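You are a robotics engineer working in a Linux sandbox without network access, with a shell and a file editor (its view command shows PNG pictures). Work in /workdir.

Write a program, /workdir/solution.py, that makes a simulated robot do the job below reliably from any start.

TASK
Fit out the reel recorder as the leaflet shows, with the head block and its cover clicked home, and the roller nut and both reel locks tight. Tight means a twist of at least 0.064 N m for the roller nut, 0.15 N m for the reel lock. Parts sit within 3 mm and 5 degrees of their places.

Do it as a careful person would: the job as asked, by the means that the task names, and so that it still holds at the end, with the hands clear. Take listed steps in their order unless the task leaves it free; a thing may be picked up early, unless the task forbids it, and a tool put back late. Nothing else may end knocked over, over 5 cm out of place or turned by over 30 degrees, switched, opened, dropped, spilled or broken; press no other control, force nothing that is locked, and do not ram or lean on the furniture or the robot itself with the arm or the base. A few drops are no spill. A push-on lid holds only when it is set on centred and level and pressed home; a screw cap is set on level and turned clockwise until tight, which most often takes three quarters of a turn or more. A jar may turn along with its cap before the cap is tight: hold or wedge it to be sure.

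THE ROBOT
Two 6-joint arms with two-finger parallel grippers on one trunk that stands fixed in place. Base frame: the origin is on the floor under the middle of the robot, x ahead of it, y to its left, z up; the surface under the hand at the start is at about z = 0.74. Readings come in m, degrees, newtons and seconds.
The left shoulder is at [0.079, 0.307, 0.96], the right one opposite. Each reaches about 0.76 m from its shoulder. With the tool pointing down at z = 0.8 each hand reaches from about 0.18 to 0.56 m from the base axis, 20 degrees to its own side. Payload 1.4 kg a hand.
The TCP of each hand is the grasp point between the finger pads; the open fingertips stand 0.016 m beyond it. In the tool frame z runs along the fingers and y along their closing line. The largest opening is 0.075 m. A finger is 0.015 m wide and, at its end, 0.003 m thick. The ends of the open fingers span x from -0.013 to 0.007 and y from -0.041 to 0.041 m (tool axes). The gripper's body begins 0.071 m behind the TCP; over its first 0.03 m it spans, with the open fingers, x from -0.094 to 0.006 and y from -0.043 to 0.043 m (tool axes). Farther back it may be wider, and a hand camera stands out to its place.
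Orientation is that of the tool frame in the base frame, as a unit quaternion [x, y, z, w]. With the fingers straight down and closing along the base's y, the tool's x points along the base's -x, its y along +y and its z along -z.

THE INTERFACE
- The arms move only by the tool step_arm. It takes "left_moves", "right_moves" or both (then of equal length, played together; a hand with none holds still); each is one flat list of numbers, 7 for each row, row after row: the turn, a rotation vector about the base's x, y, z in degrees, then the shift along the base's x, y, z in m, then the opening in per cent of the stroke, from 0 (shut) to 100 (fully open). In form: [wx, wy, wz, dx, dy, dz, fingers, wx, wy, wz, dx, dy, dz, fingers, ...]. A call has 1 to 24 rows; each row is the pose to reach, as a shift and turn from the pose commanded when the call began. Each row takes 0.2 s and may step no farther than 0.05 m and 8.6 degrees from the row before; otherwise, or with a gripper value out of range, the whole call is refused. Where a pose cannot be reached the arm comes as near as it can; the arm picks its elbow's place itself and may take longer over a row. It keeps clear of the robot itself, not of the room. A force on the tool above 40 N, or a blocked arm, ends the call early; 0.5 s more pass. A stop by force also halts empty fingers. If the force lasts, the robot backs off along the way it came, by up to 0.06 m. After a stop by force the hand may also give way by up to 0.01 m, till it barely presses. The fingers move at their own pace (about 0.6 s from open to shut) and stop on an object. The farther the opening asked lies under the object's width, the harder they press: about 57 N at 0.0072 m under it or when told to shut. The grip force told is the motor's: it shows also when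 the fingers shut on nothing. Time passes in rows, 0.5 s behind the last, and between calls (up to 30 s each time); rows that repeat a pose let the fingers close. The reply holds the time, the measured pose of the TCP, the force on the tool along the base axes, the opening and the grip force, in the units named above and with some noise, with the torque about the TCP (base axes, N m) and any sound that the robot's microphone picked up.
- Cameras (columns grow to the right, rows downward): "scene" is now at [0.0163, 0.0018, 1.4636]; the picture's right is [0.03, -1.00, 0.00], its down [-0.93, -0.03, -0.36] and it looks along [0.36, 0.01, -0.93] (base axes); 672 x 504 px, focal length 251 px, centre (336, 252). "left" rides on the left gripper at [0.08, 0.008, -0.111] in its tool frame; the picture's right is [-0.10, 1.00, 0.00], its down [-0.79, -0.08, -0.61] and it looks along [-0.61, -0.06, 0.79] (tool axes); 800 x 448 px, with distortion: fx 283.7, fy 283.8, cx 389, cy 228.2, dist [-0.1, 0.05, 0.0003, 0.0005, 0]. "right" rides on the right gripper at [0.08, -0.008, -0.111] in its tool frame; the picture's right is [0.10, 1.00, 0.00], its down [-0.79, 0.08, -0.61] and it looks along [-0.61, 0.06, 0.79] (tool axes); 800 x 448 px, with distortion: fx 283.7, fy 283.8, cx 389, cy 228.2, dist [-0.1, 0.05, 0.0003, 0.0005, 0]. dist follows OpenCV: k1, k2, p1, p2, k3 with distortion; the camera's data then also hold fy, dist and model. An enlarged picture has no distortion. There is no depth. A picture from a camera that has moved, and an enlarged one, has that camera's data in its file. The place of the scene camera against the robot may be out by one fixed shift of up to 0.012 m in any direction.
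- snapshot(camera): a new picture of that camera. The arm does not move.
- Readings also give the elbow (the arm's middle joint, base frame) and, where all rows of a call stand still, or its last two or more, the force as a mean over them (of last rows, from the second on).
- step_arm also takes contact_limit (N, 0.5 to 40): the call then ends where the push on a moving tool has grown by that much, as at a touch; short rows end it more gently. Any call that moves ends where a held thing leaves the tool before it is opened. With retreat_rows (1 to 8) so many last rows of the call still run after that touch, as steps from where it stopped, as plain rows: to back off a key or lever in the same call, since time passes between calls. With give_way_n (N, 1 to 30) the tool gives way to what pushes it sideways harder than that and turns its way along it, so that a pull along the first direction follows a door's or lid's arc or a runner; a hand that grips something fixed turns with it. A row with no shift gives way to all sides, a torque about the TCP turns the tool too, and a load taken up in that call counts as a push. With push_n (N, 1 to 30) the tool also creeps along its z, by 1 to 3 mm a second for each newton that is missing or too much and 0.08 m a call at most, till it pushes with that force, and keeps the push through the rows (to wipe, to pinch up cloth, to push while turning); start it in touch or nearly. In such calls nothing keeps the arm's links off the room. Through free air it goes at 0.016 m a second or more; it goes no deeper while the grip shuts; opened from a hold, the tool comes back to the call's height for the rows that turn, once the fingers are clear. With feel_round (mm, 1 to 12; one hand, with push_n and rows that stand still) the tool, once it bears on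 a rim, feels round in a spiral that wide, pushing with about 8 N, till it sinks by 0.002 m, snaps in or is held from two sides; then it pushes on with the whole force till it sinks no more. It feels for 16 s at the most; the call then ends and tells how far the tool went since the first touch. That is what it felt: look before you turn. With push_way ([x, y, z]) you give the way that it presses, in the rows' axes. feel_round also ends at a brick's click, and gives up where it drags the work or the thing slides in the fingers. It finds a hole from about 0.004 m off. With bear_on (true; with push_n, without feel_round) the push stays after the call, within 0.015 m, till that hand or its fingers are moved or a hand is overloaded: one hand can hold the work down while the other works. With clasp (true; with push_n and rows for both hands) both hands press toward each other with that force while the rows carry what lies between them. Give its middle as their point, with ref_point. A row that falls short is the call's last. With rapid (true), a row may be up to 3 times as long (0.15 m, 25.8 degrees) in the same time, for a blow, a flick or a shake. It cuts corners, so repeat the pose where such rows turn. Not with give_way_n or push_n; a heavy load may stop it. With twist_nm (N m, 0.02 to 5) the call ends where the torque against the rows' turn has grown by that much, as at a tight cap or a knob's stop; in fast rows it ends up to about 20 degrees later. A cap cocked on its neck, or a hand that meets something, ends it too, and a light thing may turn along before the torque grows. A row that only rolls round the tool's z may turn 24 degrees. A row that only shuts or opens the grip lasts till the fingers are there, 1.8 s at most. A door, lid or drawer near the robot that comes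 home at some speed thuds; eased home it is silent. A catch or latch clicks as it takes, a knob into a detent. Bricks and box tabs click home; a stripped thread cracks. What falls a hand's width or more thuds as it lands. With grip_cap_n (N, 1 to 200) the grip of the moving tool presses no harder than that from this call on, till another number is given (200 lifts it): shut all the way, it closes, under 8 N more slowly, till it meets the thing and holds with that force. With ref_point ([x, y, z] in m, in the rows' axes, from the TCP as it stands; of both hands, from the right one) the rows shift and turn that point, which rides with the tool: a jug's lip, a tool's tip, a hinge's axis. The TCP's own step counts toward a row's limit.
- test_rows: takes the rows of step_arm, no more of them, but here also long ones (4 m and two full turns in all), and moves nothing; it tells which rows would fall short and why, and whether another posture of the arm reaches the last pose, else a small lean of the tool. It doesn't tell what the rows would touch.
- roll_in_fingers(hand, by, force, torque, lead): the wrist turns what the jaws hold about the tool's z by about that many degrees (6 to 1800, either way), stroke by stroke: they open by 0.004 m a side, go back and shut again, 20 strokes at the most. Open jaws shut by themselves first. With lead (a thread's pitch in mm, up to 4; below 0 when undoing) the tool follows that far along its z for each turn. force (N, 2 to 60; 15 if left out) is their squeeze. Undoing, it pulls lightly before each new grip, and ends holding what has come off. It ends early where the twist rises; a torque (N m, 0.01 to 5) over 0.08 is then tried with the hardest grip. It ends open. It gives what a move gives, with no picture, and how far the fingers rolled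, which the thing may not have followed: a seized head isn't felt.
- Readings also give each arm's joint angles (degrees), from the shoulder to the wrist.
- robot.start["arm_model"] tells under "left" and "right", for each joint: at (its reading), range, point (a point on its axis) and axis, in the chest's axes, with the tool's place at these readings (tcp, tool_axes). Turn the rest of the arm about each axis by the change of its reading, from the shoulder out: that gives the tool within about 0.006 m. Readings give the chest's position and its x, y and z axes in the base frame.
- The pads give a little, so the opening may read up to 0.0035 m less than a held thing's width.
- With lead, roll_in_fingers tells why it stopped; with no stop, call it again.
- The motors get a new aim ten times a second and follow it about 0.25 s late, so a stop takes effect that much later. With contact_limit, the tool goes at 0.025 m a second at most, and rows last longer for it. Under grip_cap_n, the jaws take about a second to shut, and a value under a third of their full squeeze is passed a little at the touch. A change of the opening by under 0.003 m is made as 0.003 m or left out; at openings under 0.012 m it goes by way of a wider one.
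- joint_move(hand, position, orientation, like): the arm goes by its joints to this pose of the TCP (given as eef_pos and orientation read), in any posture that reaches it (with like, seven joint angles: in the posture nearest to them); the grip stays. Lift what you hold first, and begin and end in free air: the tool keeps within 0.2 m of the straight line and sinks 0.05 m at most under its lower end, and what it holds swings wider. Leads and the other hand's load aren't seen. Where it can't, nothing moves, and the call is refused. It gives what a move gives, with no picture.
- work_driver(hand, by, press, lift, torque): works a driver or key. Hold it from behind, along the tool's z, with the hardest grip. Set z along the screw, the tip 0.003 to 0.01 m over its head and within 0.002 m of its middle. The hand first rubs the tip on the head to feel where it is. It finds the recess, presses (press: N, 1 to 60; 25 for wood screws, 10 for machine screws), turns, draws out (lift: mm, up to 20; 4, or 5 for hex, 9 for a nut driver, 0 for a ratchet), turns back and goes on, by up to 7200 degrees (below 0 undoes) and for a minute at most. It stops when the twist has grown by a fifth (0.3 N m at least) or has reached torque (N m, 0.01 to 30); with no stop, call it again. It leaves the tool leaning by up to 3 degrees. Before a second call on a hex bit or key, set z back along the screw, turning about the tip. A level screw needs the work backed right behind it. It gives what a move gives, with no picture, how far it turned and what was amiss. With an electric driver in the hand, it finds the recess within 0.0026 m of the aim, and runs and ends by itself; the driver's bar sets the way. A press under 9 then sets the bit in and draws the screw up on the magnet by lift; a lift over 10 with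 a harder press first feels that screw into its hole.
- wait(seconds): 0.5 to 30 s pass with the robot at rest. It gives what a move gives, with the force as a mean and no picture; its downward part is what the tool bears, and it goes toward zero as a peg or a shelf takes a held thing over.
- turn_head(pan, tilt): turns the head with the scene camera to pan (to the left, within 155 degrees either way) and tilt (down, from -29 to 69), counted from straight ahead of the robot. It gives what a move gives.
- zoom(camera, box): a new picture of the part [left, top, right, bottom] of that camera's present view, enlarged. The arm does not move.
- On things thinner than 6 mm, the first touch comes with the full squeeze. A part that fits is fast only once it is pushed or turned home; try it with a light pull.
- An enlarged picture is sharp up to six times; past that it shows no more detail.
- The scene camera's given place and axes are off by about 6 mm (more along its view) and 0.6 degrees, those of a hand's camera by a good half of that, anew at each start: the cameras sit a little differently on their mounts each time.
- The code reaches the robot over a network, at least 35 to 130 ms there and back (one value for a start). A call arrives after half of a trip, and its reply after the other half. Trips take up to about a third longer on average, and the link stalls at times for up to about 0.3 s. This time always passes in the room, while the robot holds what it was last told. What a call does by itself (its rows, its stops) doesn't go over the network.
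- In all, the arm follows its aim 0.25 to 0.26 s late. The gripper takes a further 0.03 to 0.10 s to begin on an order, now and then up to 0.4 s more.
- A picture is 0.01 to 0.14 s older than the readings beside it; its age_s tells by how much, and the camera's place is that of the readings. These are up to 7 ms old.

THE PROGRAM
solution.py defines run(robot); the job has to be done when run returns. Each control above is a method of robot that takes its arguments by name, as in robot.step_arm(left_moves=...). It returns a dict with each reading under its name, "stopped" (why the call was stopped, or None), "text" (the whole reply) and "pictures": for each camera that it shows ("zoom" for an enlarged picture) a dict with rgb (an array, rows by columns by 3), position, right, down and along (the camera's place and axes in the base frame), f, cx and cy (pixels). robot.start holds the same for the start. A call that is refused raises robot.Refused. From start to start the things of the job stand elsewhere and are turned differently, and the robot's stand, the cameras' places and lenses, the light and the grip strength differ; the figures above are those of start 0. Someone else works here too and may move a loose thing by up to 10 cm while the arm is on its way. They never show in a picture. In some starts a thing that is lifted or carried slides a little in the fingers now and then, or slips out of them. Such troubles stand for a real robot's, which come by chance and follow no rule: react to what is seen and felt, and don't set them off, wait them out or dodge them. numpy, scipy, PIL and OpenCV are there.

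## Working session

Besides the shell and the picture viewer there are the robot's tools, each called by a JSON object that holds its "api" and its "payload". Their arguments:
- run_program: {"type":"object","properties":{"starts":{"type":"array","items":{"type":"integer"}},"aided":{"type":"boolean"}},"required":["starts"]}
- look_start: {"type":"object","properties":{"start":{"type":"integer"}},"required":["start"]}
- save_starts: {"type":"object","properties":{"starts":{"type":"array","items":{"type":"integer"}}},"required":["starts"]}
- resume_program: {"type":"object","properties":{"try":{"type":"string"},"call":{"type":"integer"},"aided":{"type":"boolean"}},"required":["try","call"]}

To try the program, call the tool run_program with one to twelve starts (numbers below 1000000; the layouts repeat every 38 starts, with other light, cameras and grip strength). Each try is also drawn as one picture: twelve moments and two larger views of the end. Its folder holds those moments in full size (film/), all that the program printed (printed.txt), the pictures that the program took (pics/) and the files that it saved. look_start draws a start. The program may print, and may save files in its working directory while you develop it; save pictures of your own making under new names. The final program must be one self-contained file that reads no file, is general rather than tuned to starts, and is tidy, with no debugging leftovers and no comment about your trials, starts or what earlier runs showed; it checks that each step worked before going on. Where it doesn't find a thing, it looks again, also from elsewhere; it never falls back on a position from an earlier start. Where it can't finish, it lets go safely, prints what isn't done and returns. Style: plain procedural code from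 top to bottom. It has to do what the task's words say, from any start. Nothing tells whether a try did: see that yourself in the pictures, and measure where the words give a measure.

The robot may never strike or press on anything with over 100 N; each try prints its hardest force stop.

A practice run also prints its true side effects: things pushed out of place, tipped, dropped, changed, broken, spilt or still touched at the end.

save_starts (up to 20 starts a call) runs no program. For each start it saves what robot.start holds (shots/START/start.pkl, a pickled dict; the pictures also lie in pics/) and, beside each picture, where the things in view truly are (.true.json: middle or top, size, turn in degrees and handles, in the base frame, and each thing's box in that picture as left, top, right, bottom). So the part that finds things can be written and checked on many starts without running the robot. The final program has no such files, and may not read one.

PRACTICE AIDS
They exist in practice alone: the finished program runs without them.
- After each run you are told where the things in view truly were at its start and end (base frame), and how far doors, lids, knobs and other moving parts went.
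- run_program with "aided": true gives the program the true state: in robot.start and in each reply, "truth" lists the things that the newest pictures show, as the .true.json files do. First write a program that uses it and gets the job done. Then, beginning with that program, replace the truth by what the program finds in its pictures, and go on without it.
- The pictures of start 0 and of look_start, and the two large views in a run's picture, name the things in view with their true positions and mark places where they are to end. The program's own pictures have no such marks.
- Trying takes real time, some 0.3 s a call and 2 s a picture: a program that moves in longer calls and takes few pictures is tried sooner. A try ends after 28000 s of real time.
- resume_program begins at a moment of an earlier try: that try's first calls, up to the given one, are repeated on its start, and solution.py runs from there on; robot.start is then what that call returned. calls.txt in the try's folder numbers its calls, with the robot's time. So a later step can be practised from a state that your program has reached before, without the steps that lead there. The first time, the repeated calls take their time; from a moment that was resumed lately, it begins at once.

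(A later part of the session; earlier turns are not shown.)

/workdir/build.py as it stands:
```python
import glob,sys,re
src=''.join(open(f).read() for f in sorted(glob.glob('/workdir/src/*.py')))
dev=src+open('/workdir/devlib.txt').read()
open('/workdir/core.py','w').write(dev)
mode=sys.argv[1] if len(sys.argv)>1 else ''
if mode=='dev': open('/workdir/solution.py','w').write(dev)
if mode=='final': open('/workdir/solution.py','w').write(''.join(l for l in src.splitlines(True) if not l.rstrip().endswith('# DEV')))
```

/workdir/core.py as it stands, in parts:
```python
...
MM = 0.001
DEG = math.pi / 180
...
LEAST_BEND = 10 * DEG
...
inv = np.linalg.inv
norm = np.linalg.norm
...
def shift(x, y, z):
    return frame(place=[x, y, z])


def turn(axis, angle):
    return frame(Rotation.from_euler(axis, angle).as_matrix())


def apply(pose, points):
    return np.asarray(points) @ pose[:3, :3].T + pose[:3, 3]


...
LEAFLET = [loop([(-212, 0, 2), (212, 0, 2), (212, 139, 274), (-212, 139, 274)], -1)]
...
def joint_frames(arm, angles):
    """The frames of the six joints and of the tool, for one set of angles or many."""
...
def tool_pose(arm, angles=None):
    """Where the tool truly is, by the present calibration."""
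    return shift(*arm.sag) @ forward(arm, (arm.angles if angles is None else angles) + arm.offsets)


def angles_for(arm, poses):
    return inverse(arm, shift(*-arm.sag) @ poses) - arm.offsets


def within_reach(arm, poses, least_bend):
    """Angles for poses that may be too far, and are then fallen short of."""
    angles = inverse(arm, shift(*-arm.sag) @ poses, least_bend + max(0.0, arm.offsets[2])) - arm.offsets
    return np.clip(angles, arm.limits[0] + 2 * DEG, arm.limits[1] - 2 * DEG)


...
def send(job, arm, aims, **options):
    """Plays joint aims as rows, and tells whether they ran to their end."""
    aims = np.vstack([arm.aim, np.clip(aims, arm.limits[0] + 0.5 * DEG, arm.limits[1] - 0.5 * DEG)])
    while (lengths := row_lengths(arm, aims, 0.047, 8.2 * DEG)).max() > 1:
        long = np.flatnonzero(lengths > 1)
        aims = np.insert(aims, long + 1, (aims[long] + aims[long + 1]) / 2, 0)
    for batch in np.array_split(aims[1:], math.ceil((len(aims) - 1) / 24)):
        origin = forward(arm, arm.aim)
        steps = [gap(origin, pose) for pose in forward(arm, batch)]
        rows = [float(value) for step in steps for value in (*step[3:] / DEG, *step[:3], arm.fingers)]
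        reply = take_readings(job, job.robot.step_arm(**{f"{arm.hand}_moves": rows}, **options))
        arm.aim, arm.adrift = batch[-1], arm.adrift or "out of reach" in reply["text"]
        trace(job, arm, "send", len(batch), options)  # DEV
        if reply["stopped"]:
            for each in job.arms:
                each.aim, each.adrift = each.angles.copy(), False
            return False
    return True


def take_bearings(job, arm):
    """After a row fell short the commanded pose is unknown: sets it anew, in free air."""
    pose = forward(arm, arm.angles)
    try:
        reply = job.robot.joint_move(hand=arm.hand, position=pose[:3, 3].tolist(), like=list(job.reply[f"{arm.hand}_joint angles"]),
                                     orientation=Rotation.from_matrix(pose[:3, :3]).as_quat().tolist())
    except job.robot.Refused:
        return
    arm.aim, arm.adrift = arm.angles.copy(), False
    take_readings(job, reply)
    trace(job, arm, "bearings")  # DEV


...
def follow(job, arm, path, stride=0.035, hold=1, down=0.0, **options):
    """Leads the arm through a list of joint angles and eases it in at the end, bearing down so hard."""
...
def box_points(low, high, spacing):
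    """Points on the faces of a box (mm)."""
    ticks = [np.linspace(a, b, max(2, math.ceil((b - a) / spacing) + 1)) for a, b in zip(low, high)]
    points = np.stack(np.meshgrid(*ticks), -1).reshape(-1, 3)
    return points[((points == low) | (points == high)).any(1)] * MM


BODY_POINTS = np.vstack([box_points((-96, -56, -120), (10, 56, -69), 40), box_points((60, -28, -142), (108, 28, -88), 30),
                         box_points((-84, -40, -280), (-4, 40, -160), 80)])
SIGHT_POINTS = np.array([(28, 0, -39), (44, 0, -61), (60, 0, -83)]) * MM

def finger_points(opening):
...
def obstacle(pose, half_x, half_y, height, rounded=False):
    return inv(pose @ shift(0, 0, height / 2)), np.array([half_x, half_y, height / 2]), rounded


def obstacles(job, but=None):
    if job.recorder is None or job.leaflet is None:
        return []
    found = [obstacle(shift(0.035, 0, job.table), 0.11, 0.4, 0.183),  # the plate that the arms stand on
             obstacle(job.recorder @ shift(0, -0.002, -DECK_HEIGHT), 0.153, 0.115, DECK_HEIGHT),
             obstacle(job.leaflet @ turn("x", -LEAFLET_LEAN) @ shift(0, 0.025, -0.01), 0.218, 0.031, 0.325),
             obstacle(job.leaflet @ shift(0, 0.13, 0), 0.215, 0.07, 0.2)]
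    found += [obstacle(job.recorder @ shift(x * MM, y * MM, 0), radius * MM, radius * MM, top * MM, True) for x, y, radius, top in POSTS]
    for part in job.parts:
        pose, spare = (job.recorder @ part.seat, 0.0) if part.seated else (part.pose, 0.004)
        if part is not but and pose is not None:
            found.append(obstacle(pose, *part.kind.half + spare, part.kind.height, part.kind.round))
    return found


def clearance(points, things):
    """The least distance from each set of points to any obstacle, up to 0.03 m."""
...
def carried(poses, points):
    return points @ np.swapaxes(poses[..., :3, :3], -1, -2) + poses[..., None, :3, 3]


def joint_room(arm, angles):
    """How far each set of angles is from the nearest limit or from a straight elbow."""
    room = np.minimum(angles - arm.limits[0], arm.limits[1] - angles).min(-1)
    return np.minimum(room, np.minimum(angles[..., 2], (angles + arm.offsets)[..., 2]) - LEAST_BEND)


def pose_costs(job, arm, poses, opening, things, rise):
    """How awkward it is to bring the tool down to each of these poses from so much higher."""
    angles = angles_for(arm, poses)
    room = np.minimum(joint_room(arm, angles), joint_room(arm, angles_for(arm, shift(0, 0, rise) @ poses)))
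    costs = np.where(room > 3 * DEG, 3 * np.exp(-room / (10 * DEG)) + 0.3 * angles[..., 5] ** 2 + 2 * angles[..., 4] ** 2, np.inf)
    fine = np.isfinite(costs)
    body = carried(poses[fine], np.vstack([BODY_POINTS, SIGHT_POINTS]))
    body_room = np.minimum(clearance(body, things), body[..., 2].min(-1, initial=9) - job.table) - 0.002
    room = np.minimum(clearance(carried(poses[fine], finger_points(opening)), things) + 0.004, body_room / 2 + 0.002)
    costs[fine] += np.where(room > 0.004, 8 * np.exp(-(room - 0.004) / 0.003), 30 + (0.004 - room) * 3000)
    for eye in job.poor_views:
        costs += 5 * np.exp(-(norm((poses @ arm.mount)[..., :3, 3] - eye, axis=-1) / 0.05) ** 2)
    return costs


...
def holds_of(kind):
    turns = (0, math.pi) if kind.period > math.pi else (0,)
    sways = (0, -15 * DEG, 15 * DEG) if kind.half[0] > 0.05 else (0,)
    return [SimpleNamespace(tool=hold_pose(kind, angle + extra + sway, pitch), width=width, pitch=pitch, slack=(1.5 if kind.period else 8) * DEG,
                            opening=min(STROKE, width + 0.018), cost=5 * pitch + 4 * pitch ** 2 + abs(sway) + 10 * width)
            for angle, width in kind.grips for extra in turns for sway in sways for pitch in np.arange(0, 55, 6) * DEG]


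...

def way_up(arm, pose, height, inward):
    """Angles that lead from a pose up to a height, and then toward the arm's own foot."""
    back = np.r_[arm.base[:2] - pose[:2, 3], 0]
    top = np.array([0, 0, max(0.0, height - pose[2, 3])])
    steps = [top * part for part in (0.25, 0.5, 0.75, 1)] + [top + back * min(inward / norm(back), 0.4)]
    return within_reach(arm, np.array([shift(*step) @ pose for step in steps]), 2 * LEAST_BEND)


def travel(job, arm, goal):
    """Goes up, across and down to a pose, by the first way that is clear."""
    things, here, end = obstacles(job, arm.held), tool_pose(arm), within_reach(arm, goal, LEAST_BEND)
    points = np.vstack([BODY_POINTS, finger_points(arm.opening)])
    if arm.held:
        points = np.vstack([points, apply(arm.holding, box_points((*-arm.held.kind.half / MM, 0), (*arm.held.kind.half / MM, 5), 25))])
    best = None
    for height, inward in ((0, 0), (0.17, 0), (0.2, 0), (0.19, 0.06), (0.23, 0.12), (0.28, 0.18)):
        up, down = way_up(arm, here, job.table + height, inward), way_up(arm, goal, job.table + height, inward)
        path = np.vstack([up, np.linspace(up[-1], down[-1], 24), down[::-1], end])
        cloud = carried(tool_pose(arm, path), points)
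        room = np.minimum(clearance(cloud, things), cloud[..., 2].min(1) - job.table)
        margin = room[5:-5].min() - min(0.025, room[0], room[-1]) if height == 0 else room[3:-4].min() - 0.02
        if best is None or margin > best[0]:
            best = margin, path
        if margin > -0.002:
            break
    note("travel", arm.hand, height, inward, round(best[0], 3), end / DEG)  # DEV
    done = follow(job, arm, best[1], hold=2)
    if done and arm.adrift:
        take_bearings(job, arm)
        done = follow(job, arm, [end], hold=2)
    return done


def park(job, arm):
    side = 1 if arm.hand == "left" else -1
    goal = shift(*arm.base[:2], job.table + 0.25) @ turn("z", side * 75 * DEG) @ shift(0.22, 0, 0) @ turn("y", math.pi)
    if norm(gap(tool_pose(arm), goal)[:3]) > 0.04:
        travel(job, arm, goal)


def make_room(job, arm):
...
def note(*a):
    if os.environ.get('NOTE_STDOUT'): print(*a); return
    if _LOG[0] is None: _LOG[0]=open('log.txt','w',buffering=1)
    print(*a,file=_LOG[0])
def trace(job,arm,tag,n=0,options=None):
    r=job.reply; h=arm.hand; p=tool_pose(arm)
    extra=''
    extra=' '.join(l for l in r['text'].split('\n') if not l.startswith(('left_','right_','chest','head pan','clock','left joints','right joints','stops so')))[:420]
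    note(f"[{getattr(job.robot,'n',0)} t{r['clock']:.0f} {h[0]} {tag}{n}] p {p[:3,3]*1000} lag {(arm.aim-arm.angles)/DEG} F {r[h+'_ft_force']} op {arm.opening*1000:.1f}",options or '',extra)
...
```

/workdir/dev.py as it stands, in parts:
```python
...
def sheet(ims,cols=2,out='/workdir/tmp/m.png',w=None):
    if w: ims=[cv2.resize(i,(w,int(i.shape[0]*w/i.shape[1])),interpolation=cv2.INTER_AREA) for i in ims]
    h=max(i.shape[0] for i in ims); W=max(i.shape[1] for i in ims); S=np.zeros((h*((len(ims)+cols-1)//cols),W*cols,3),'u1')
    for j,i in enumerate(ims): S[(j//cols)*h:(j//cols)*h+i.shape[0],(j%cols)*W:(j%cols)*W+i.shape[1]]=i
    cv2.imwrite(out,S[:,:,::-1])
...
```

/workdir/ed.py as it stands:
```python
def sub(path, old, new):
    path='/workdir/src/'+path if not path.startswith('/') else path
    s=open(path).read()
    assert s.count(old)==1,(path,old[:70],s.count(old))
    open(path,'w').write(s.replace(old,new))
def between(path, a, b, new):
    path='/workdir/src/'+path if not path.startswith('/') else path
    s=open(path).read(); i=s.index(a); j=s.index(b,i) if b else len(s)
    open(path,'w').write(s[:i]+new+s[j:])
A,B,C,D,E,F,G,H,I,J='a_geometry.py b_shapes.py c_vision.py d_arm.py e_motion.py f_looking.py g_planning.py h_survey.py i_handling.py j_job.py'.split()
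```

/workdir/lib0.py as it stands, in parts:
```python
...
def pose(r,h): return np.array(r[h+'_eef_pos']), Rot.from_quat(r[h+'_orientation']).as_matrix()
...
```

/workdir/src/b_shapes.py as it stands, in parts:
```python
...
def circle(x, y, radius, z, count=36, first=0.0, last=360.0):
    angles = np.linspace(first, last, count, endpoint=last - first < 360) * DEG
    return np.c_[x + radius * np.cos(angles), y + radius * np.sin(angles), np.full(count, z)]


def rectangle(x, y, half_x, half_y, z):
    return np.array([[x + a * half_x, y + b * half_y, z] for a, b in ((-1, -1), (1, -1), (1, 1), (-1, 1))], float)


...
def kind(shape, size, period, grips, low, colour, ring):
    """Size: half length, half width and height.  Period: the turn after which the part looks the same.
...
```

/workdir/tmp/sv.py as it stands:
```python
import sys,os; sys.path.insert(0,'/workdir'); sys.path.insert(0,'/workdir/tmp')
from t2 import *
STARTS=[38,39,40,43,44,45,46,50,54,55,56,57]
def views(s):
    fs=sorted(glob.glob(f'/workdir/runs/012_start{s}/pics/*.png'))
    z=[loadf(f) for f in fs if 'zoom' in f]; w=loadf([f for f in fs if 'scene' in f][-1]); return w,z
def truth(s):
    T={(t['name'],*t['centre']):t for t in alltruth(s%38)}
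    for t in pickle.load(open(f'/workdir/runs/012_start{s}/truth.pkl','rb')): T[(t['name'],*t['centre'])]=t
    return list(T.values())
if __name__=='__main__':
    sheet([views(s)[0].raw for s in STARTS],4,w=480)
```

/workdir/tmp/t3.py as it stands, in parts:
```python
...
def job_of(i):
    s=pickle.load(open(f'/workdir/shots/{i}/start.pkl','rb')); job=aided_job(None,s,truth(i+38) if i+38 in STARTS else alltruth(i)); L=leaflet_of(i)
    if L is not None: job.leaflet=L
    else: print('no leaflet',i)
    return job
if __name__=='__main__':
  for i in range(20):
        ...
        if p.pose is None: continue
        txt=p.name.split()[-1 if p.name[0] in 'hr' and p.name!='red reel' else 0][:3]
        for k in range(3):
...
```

View /workdir/tmp/m.png

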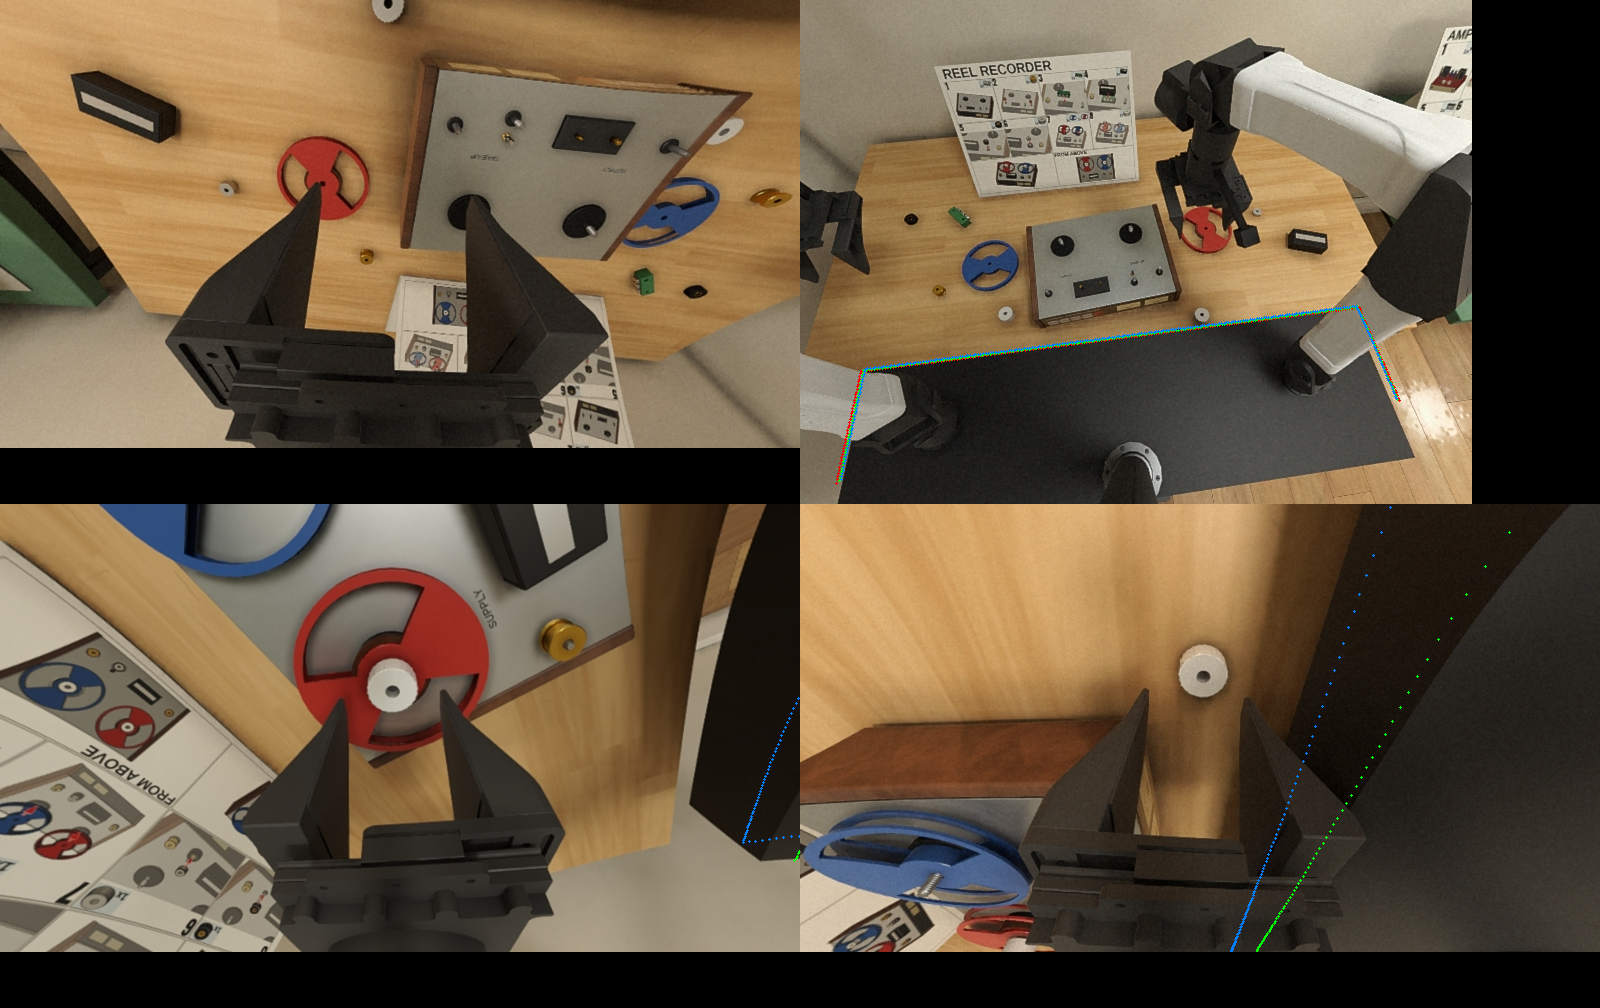

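```bash
cd /workdir
python3 - <<'EOF'
from ed import *
sub(G,'''BODY_POINTS = np.vstack([box_points((-96, -56, -120), (10, 56, -69), 40), box_points((60, -28, -142), (108, 28, -88), 30),
                         box_points((-84, -40, -280), (-4, 40, -160), 80)])
''','''CAMERA_POINTS = apply(shift(0.087, 0, -0.12) @ turn("y", -37.6 * DEG), box_points((-23, -29, -13), (23, 29, 13), 30))
BODY_POINTS = np.vstack([box_points((-96, -56, -120), (10, 56, -69), 40), box_points((-84, -40, -280), (-4, 40, -160), 80), CAMERA_POINTS])
GUARDED_POINTS = np.vstack([box_points((-94, -61, -120), (1, 61, -60), 45), box_points((60, -14, -131), (92, 14, -125), 40),
                            box_points((-20, -52, -30), (7, 52, 16), 60)])
''')
sub(G,'''obstacle(shift(0.035, 0, job.table), 0.11, 0.4, 0.183),  # the plate that the arms stand on''',
 '''obstacle(shift(0.038, 0, job.table), 0.12, 0.44, 0.123),  # the plate that the arms stand on''')
sub(G,'''def pose_costs(job, arm, poses, opening, things, rise):
    """How awkward it is to bring the tool down to each of these poses from so much higher."""
    angles = angles_for(arm, poses)
    room = np.minimum(joint_room(arm, angles), joint_room(arm, angles_for(arm, shift(0, 0, rise) @ poses)))
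    costs = np.where(room > 3 * DEG, 3 * np.exp(-room / (10 * DEG)) + 0.3 * angles[..., 5] ** 2 + 2 * angles[..., 4] ** 2, np.inf)
    fine = np.isfinite(costs)
''','''def own_room(arm, angles):
    """How far the hand is from where the robot would stop it: at the plate, or at its own upper arm."""
    frames = joint_frames(arm, angles)
    points = carried(frames[-1], GUARDED_POINTS)
    over = np.abs(points - [0, 0, 0.7]) - [0.163, 0.437, 0.178]
    local = carried(inv(frames[1]), points)
    local[..., 2] -= np.clip(local[..., 2], 0, arm.lengths[1])
    return np.minimum(norm(np.maximum(over, 0), axis=-1) + np.minimum(over.max(-1), 0), norm(local, axis=-1) - 0.049).min(-1)


def pose_costs(job, arm, poses, opening, things, rise):
    """How awkward it is to bring the tool down to each of these poses from so much higher."""
    angles, raised = angles_for(arm, poses), angles_for(arm, shift(0, 0, rise) @ poses)
    room = np.minimum(joint_room(arm, angles), joint_room(arm, raised))
    costs = np.where(room > 3 * DEG, 3 * np.exp(-room / (10 * DEG)) + 0.3 * angles[..., 5] ** 2 + 2 * angles[..., 4] ** 2, np.inf)
    fine = np.isfinite(costs)
    room = np.minimum(own_room(arm, angles[fine]), own_room(arm, raised[fine] * 1.5 - angles[fine] * 0.5))
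    costs[fine] += np.where(room > 0.008, 8 * np.exp(-(room - 0.008) / 0.008), np.inf)
    fine = np.isfinite(costs)
''')
sub(G,'''cost=5 * pitch + 4 * pitch ** 2 + abs(sway) + 10 * width)
            for angle, width in kind.grips for extra in turns for sway in sways for pitch in np.arange(0, 55, 6) * DEG]''',
'''cost=5 * abs(pitch) + 4 * pitch ** 2 + abs(sway) + 10 * width)
            for angle, width in kind.grips for extra in turns for sway in sways for pitch in np.arange(-24, 55, 6) * DEG]''')
between(G,'def way_up(','def park(','''def way_up(arm, pose, height, inward):
    """Angles that lead from a pose up to a height, and then toward the arm's own foot, but not too near it."""
    out = np.r_[pose[:2, 3] - arm.base[:2], 0]
    across = out * (max(norm(out) - inward, 0.26) / norm(out) - 1)
    top = np.array([0, 0, max(0.0, height - pose[2, 3])])
    shares = ((0.25, 0), (0.5, 0.3), (0.75, 0.7), (1, 1), (1, 1)) if across @ out > 0 else ((0.25, 0), (0.5, 0), (0.75, 0), (1, 0), (1, 1))
    return within_reach(arm, np.array([shift(*top * up + across * on * (height > 0)) @ pose for up, on in shares]), 2 * LEAST_BEND)


def find_way(job, arm, goal):
    """Angles that lead up, across and down to a pose: the first way that is clear, or else the clearest."""
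    things, here, end = obstacles(job, arm.held), tool_pose(arm), within_reach(arm, goal, LEAST_BEND)
    points = np.vstack([BODY_POINTS, finger_points(arm.opening)])
    if arm.held:
        points = np.vstack([points, apply(arm.holding, box_points((*-arm.held.kind.half / MM, 0), (*arm.held.kind.half / MM, 5), 25))])
    best = None
    for height, inward in ((0, 0), (0.17, 0), (0.2, 0), (0.19, 0.06), (0.23, 0.12), (0.28, 0.18)):
        up, down = (way_up(arm, pose, height and job.table + height, inward) for pose in (here, goal))
        path = np.vstack([up, np.linspace(up[-1], down[-1], 24), down[::-1], end])
        cloud = carried(tool_pose(arm, path), points)
        room = np.minimum(clearance(cloud, things), cloud[..., 2].min(1) - job.table)
        margin = room[5:-5].min() - min(0.025, room[0], room[-1]) if height == 0 else room[3:-4].min() - 0.02
        margin = min(margin, own_room(arm, path[5:-5]).min() - 0.012)
        if best is None or margin > best[0]:
            best = margin, path
        if margin > -0.002:
            break
    note("travel", arm.hand, height, inward, round(best[0], 3), end / DEG)  # DEV
    return best[1]


def travel(job, arm, goal):
    """Takes the hand to a pose; where it is stopped, it draws off and tries once more."""
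    for attempt in range(2):
        take_bearings(job, arm)
        if attempt:
            follow(job, arm, way_up(arm, tool_pose(arm), tool_pose(arm)[2, 3] + 0.04, 0.0))
            take_bearings(job, arm)
        if follow(job, arm, find_way(job, arm, goal), hold=2):
            return True
    return False


''')
sub(E,'''        arm.aim, arm.adrift = batch[-1], arm.adrift or "out of reach" in reply["text"]
        trace(job, arm, "send", len(batch), options)  # DEV
        if reply["stopped"]:
            for each in job.arms:
                each.aim, each.adrift = each.angles.copy(), False
            return False
''','''        arm.aim = batch[-1]
        trace(job, arm, "send", len(batch), options)  # DEV
        if reply["stopped"] or "out of reach" in reply["text"]:
            for each in job.arms:
                each.aim, each.adrift = each.angles.copy(), True
            return False
''')
sub(E,'''    """After a row fell short the commanded pose is unknown: sets it anew, in free air."""
    pose''','''    """After a call has ended early the commanded pose is unknown: sets it anew, in free air."""
    if not arm.adrift:
        return
    pose''')
EOF
python3 build.py; cd tmp && time python3 t3.py
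```

```text
0 [637.   2.] gui l0:2|gui r18:4|blo l0:2|cov r0:2|pin l18:4|nut r12:3|red r12:3|blu l48:18|loc l0:2|loc r30:6 8.8
1 [663. 158.] gui l0:2|gui r30:5|blo l12:4|cov r6:2|pin l18:4|nut r30:5|red r6:3|blu l0:2|loc r12:3|loc l36:7 1.9
2 [618. -19.] gui l0:2|gui r0:1|blo l0:2|cov r0:2|pin l0:1|nut r0:2|red r18:4|blu l12:3|loc l6:3|loc r24:5 2.0
3 [600. -43.] gui l24:5|gui r0:1|blo l0:1|cov r6:3|pin l0:1|nut r18:4|red r0:3|blu l0:3|loc l24:5|loc r48:14 4.8
4 [652. 253.] gui l0:1|gui l0:2|blo l24:11> l0:2|cov r0:10> l0:2|pin l24:4|nut l18:9|red l12:3|blu l0:2|loc l0:2|loc l18:4 8.4
5 [714.  76.] gui l18:3|gui r30:5|blo l30:12> l0:1|cov l-24:inf(r0.691 a-75)|pin l12:3|nut r6:2|red r6:13> l24:4|blu l18:4|loc l24:6|loc r24:5 15.2
6 [617. -96.] gui r42:13|gui l0:2|blo l0:1|cov r6:2|pin l18:4|nut r6:2|red r0:2|blu l18:4|loc r0:2|loc l0:2 4.6
7 [688.  45.] gui r30:5|gui l24:4|blo l36:7|cov r6:3|pin l24:5|nut r24:4|red r24:5|blu l0:3|loc l0:2|loc l36:7 1.8
8 [551. 140.] gui r-18:7|gui l18:3|blo l0:7|cov r0:2|pin l12:7|nut r0:1|red r12:4|blu l6:3|loc r18:4|loc l6:3 2.0
9 [618. 111.] gui l0:1|gui r24:4|blo l18:11> l0:1|cov r6:2|pin l0:2|nut r-6:42(r0.294 a44)|red r30:6|blu l12:3|loc l24:5|loc r12:3 12.6
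10 [605.   6.] gui l6:2|gui r18:3|blo l18:5|cov l36:11|pin l0:1|nut l0:2|red r18:4|blu l0:2|loc r18:4|loc l0:2 3.8
11 [605. 119.] gui r6:2|gui l12:3|blo l0:1|cov l-12:4|pin l0:2|nut r24:5|red r30:6|blu l0:2|loc l0:3|loc l12:3 1.6
12 [646. 191.] gui r24:5|gui l6:2|blo l0:1|cov r6:2|pin l0:2|nut r42:43(r0.578 a-88)|red r30:7|blu l12:3|loc l18:6|loc l18:5 3.9
13 [602.  77.] gui r-18:6|gui l30:5|blo l0:2|cov r0:1|pin l12:3|nut r6:2|red r0:2|blu l0:2|loc l0:3|loc r18:4 1.7
14 [600. -18.] gui l0:2|gui r0:3|blo l0:2|cov r0:2|pin l0:3|nut r30:5|red r24:5|blu l24:6|loc l0:3|loc r6:3 1.8
15 [645. -14.] gui r0:1|gui l12:3|blo l24:6|cov r36:7|pin l6:2|nut r24:4|red r12:3|blu l12:3|loc l0:2|loc l0:2 1.9
16 [599. 115.] gui l0:1|gui r0:2|blo l0:1|cov r0:2|pin l0:3|nut r0:1|red r18:4|blu l6:4|loc l0:3|loc r-12:9 2.1
17 [620. 157.] gui l-6:4|gui l-12:4|blo l0:1|cov l-24:inf(r0.607 a-72)|pin l6:2|nut r30:5|red l0:2|blu l0:2|loc r36:7|loc l42:8 3.8
18 [646.   8.] gui l12:3|gui r0:2|blo l12:3|cov l-24:inf(r0.718 a63)|pin l-24:inf(r0.721 a14)|nut r12:2|red r30:6|blu r36:7|loc l30:6|loc r18:4 5.7
19 [665. 194.] gui l36:7|gui r6:2|blo l6:10|cov r30:6|pin l0:1|nut r12:3|red l0:2|blu l0:2|loc l18:4|loc r24:5 7.0
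[np.float64(0.02000249984376952), np.float64(0.2640131436122073), np.float64(0.2522099522223499), np.float64(0.0740697936973488)] [0.04 0.   0.17] [[-173.09  -88.06  -11.63  -74.35  -88.02 -118.  ]
 [ 147.91  117.94  161.37  101.65   87.98  118.  ]] [0.06 0.3  0.96]
real	1m36.023s
user	1m36.083s
sys	0m0.100s
```

```bash
cd /workdir/tmp && cat > map.py <<'EOF'
from t3 import *
def drawmap(job,title='',S=520):
    im=np.full((int(0.95*S),int(1.5*S),3),245,'u1')
    def px(p): p=np.asarray(p); return np.stack([(0.8-p[...,1])*S,(0.92-p[...,0])*S],-1).round().astype(np.int32)
    def poly(P,col,t=1): cv2.polylines(im,[px(P)],True,col,t,cv2.LINE_AA)
    poly(rectangle(0.038,0,0.12,0.44,0),(0,0,0),2)
    for a in job.arms:
        for r in (0.45,0.55,0.65): poly(circle(*a.base[:2],r,0,90),(190,190,190))
    poly(apply(job.recorder,rectangle(0,0,153,112,0)*MM),(120,70,20),2); poly(apply(job.recorder,rectangle(-28,-66,36,17,0)*MM),(0,0,0))
    poly(apply(job.leaflet,LEAFLET[0].points),(0,140,0),2)
    for p in job.parts:
        if p.pose is None: continue
        P=circle(0,0,p.kind.half[0],0) if p.kind.round else rectangle(0,0,*p.kind.half,0)
        poly(apply(p.pose,P),(200,0,0) if 'red' in p.name else (0,0,200),2); cv2.putText(im,p.name.split()[-1 if p.name[0] in 'hr' and p.name!='red reel' else 0][:3],tuple((px(p.pose[:2,3])+[8,-8]).tolist()),0,0.45,(0,0,0))
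        if p.kind.round and p.kind.period: poly(apply(p.pose,[[0,0.06,0],[0,-0.06,0]]),(0,0,0))
    cv2.putText(im,title,(10,25),0,0.8,(0,0,0),2)
    return im
if __name__=='__main__':
    sheet([drawmap(job_of(int(i)),i) for i in sys.argv[1:]],2)
EOF
python3 map.py 0 4 5 9 12 17 18 3
```

```text
(no output)
```

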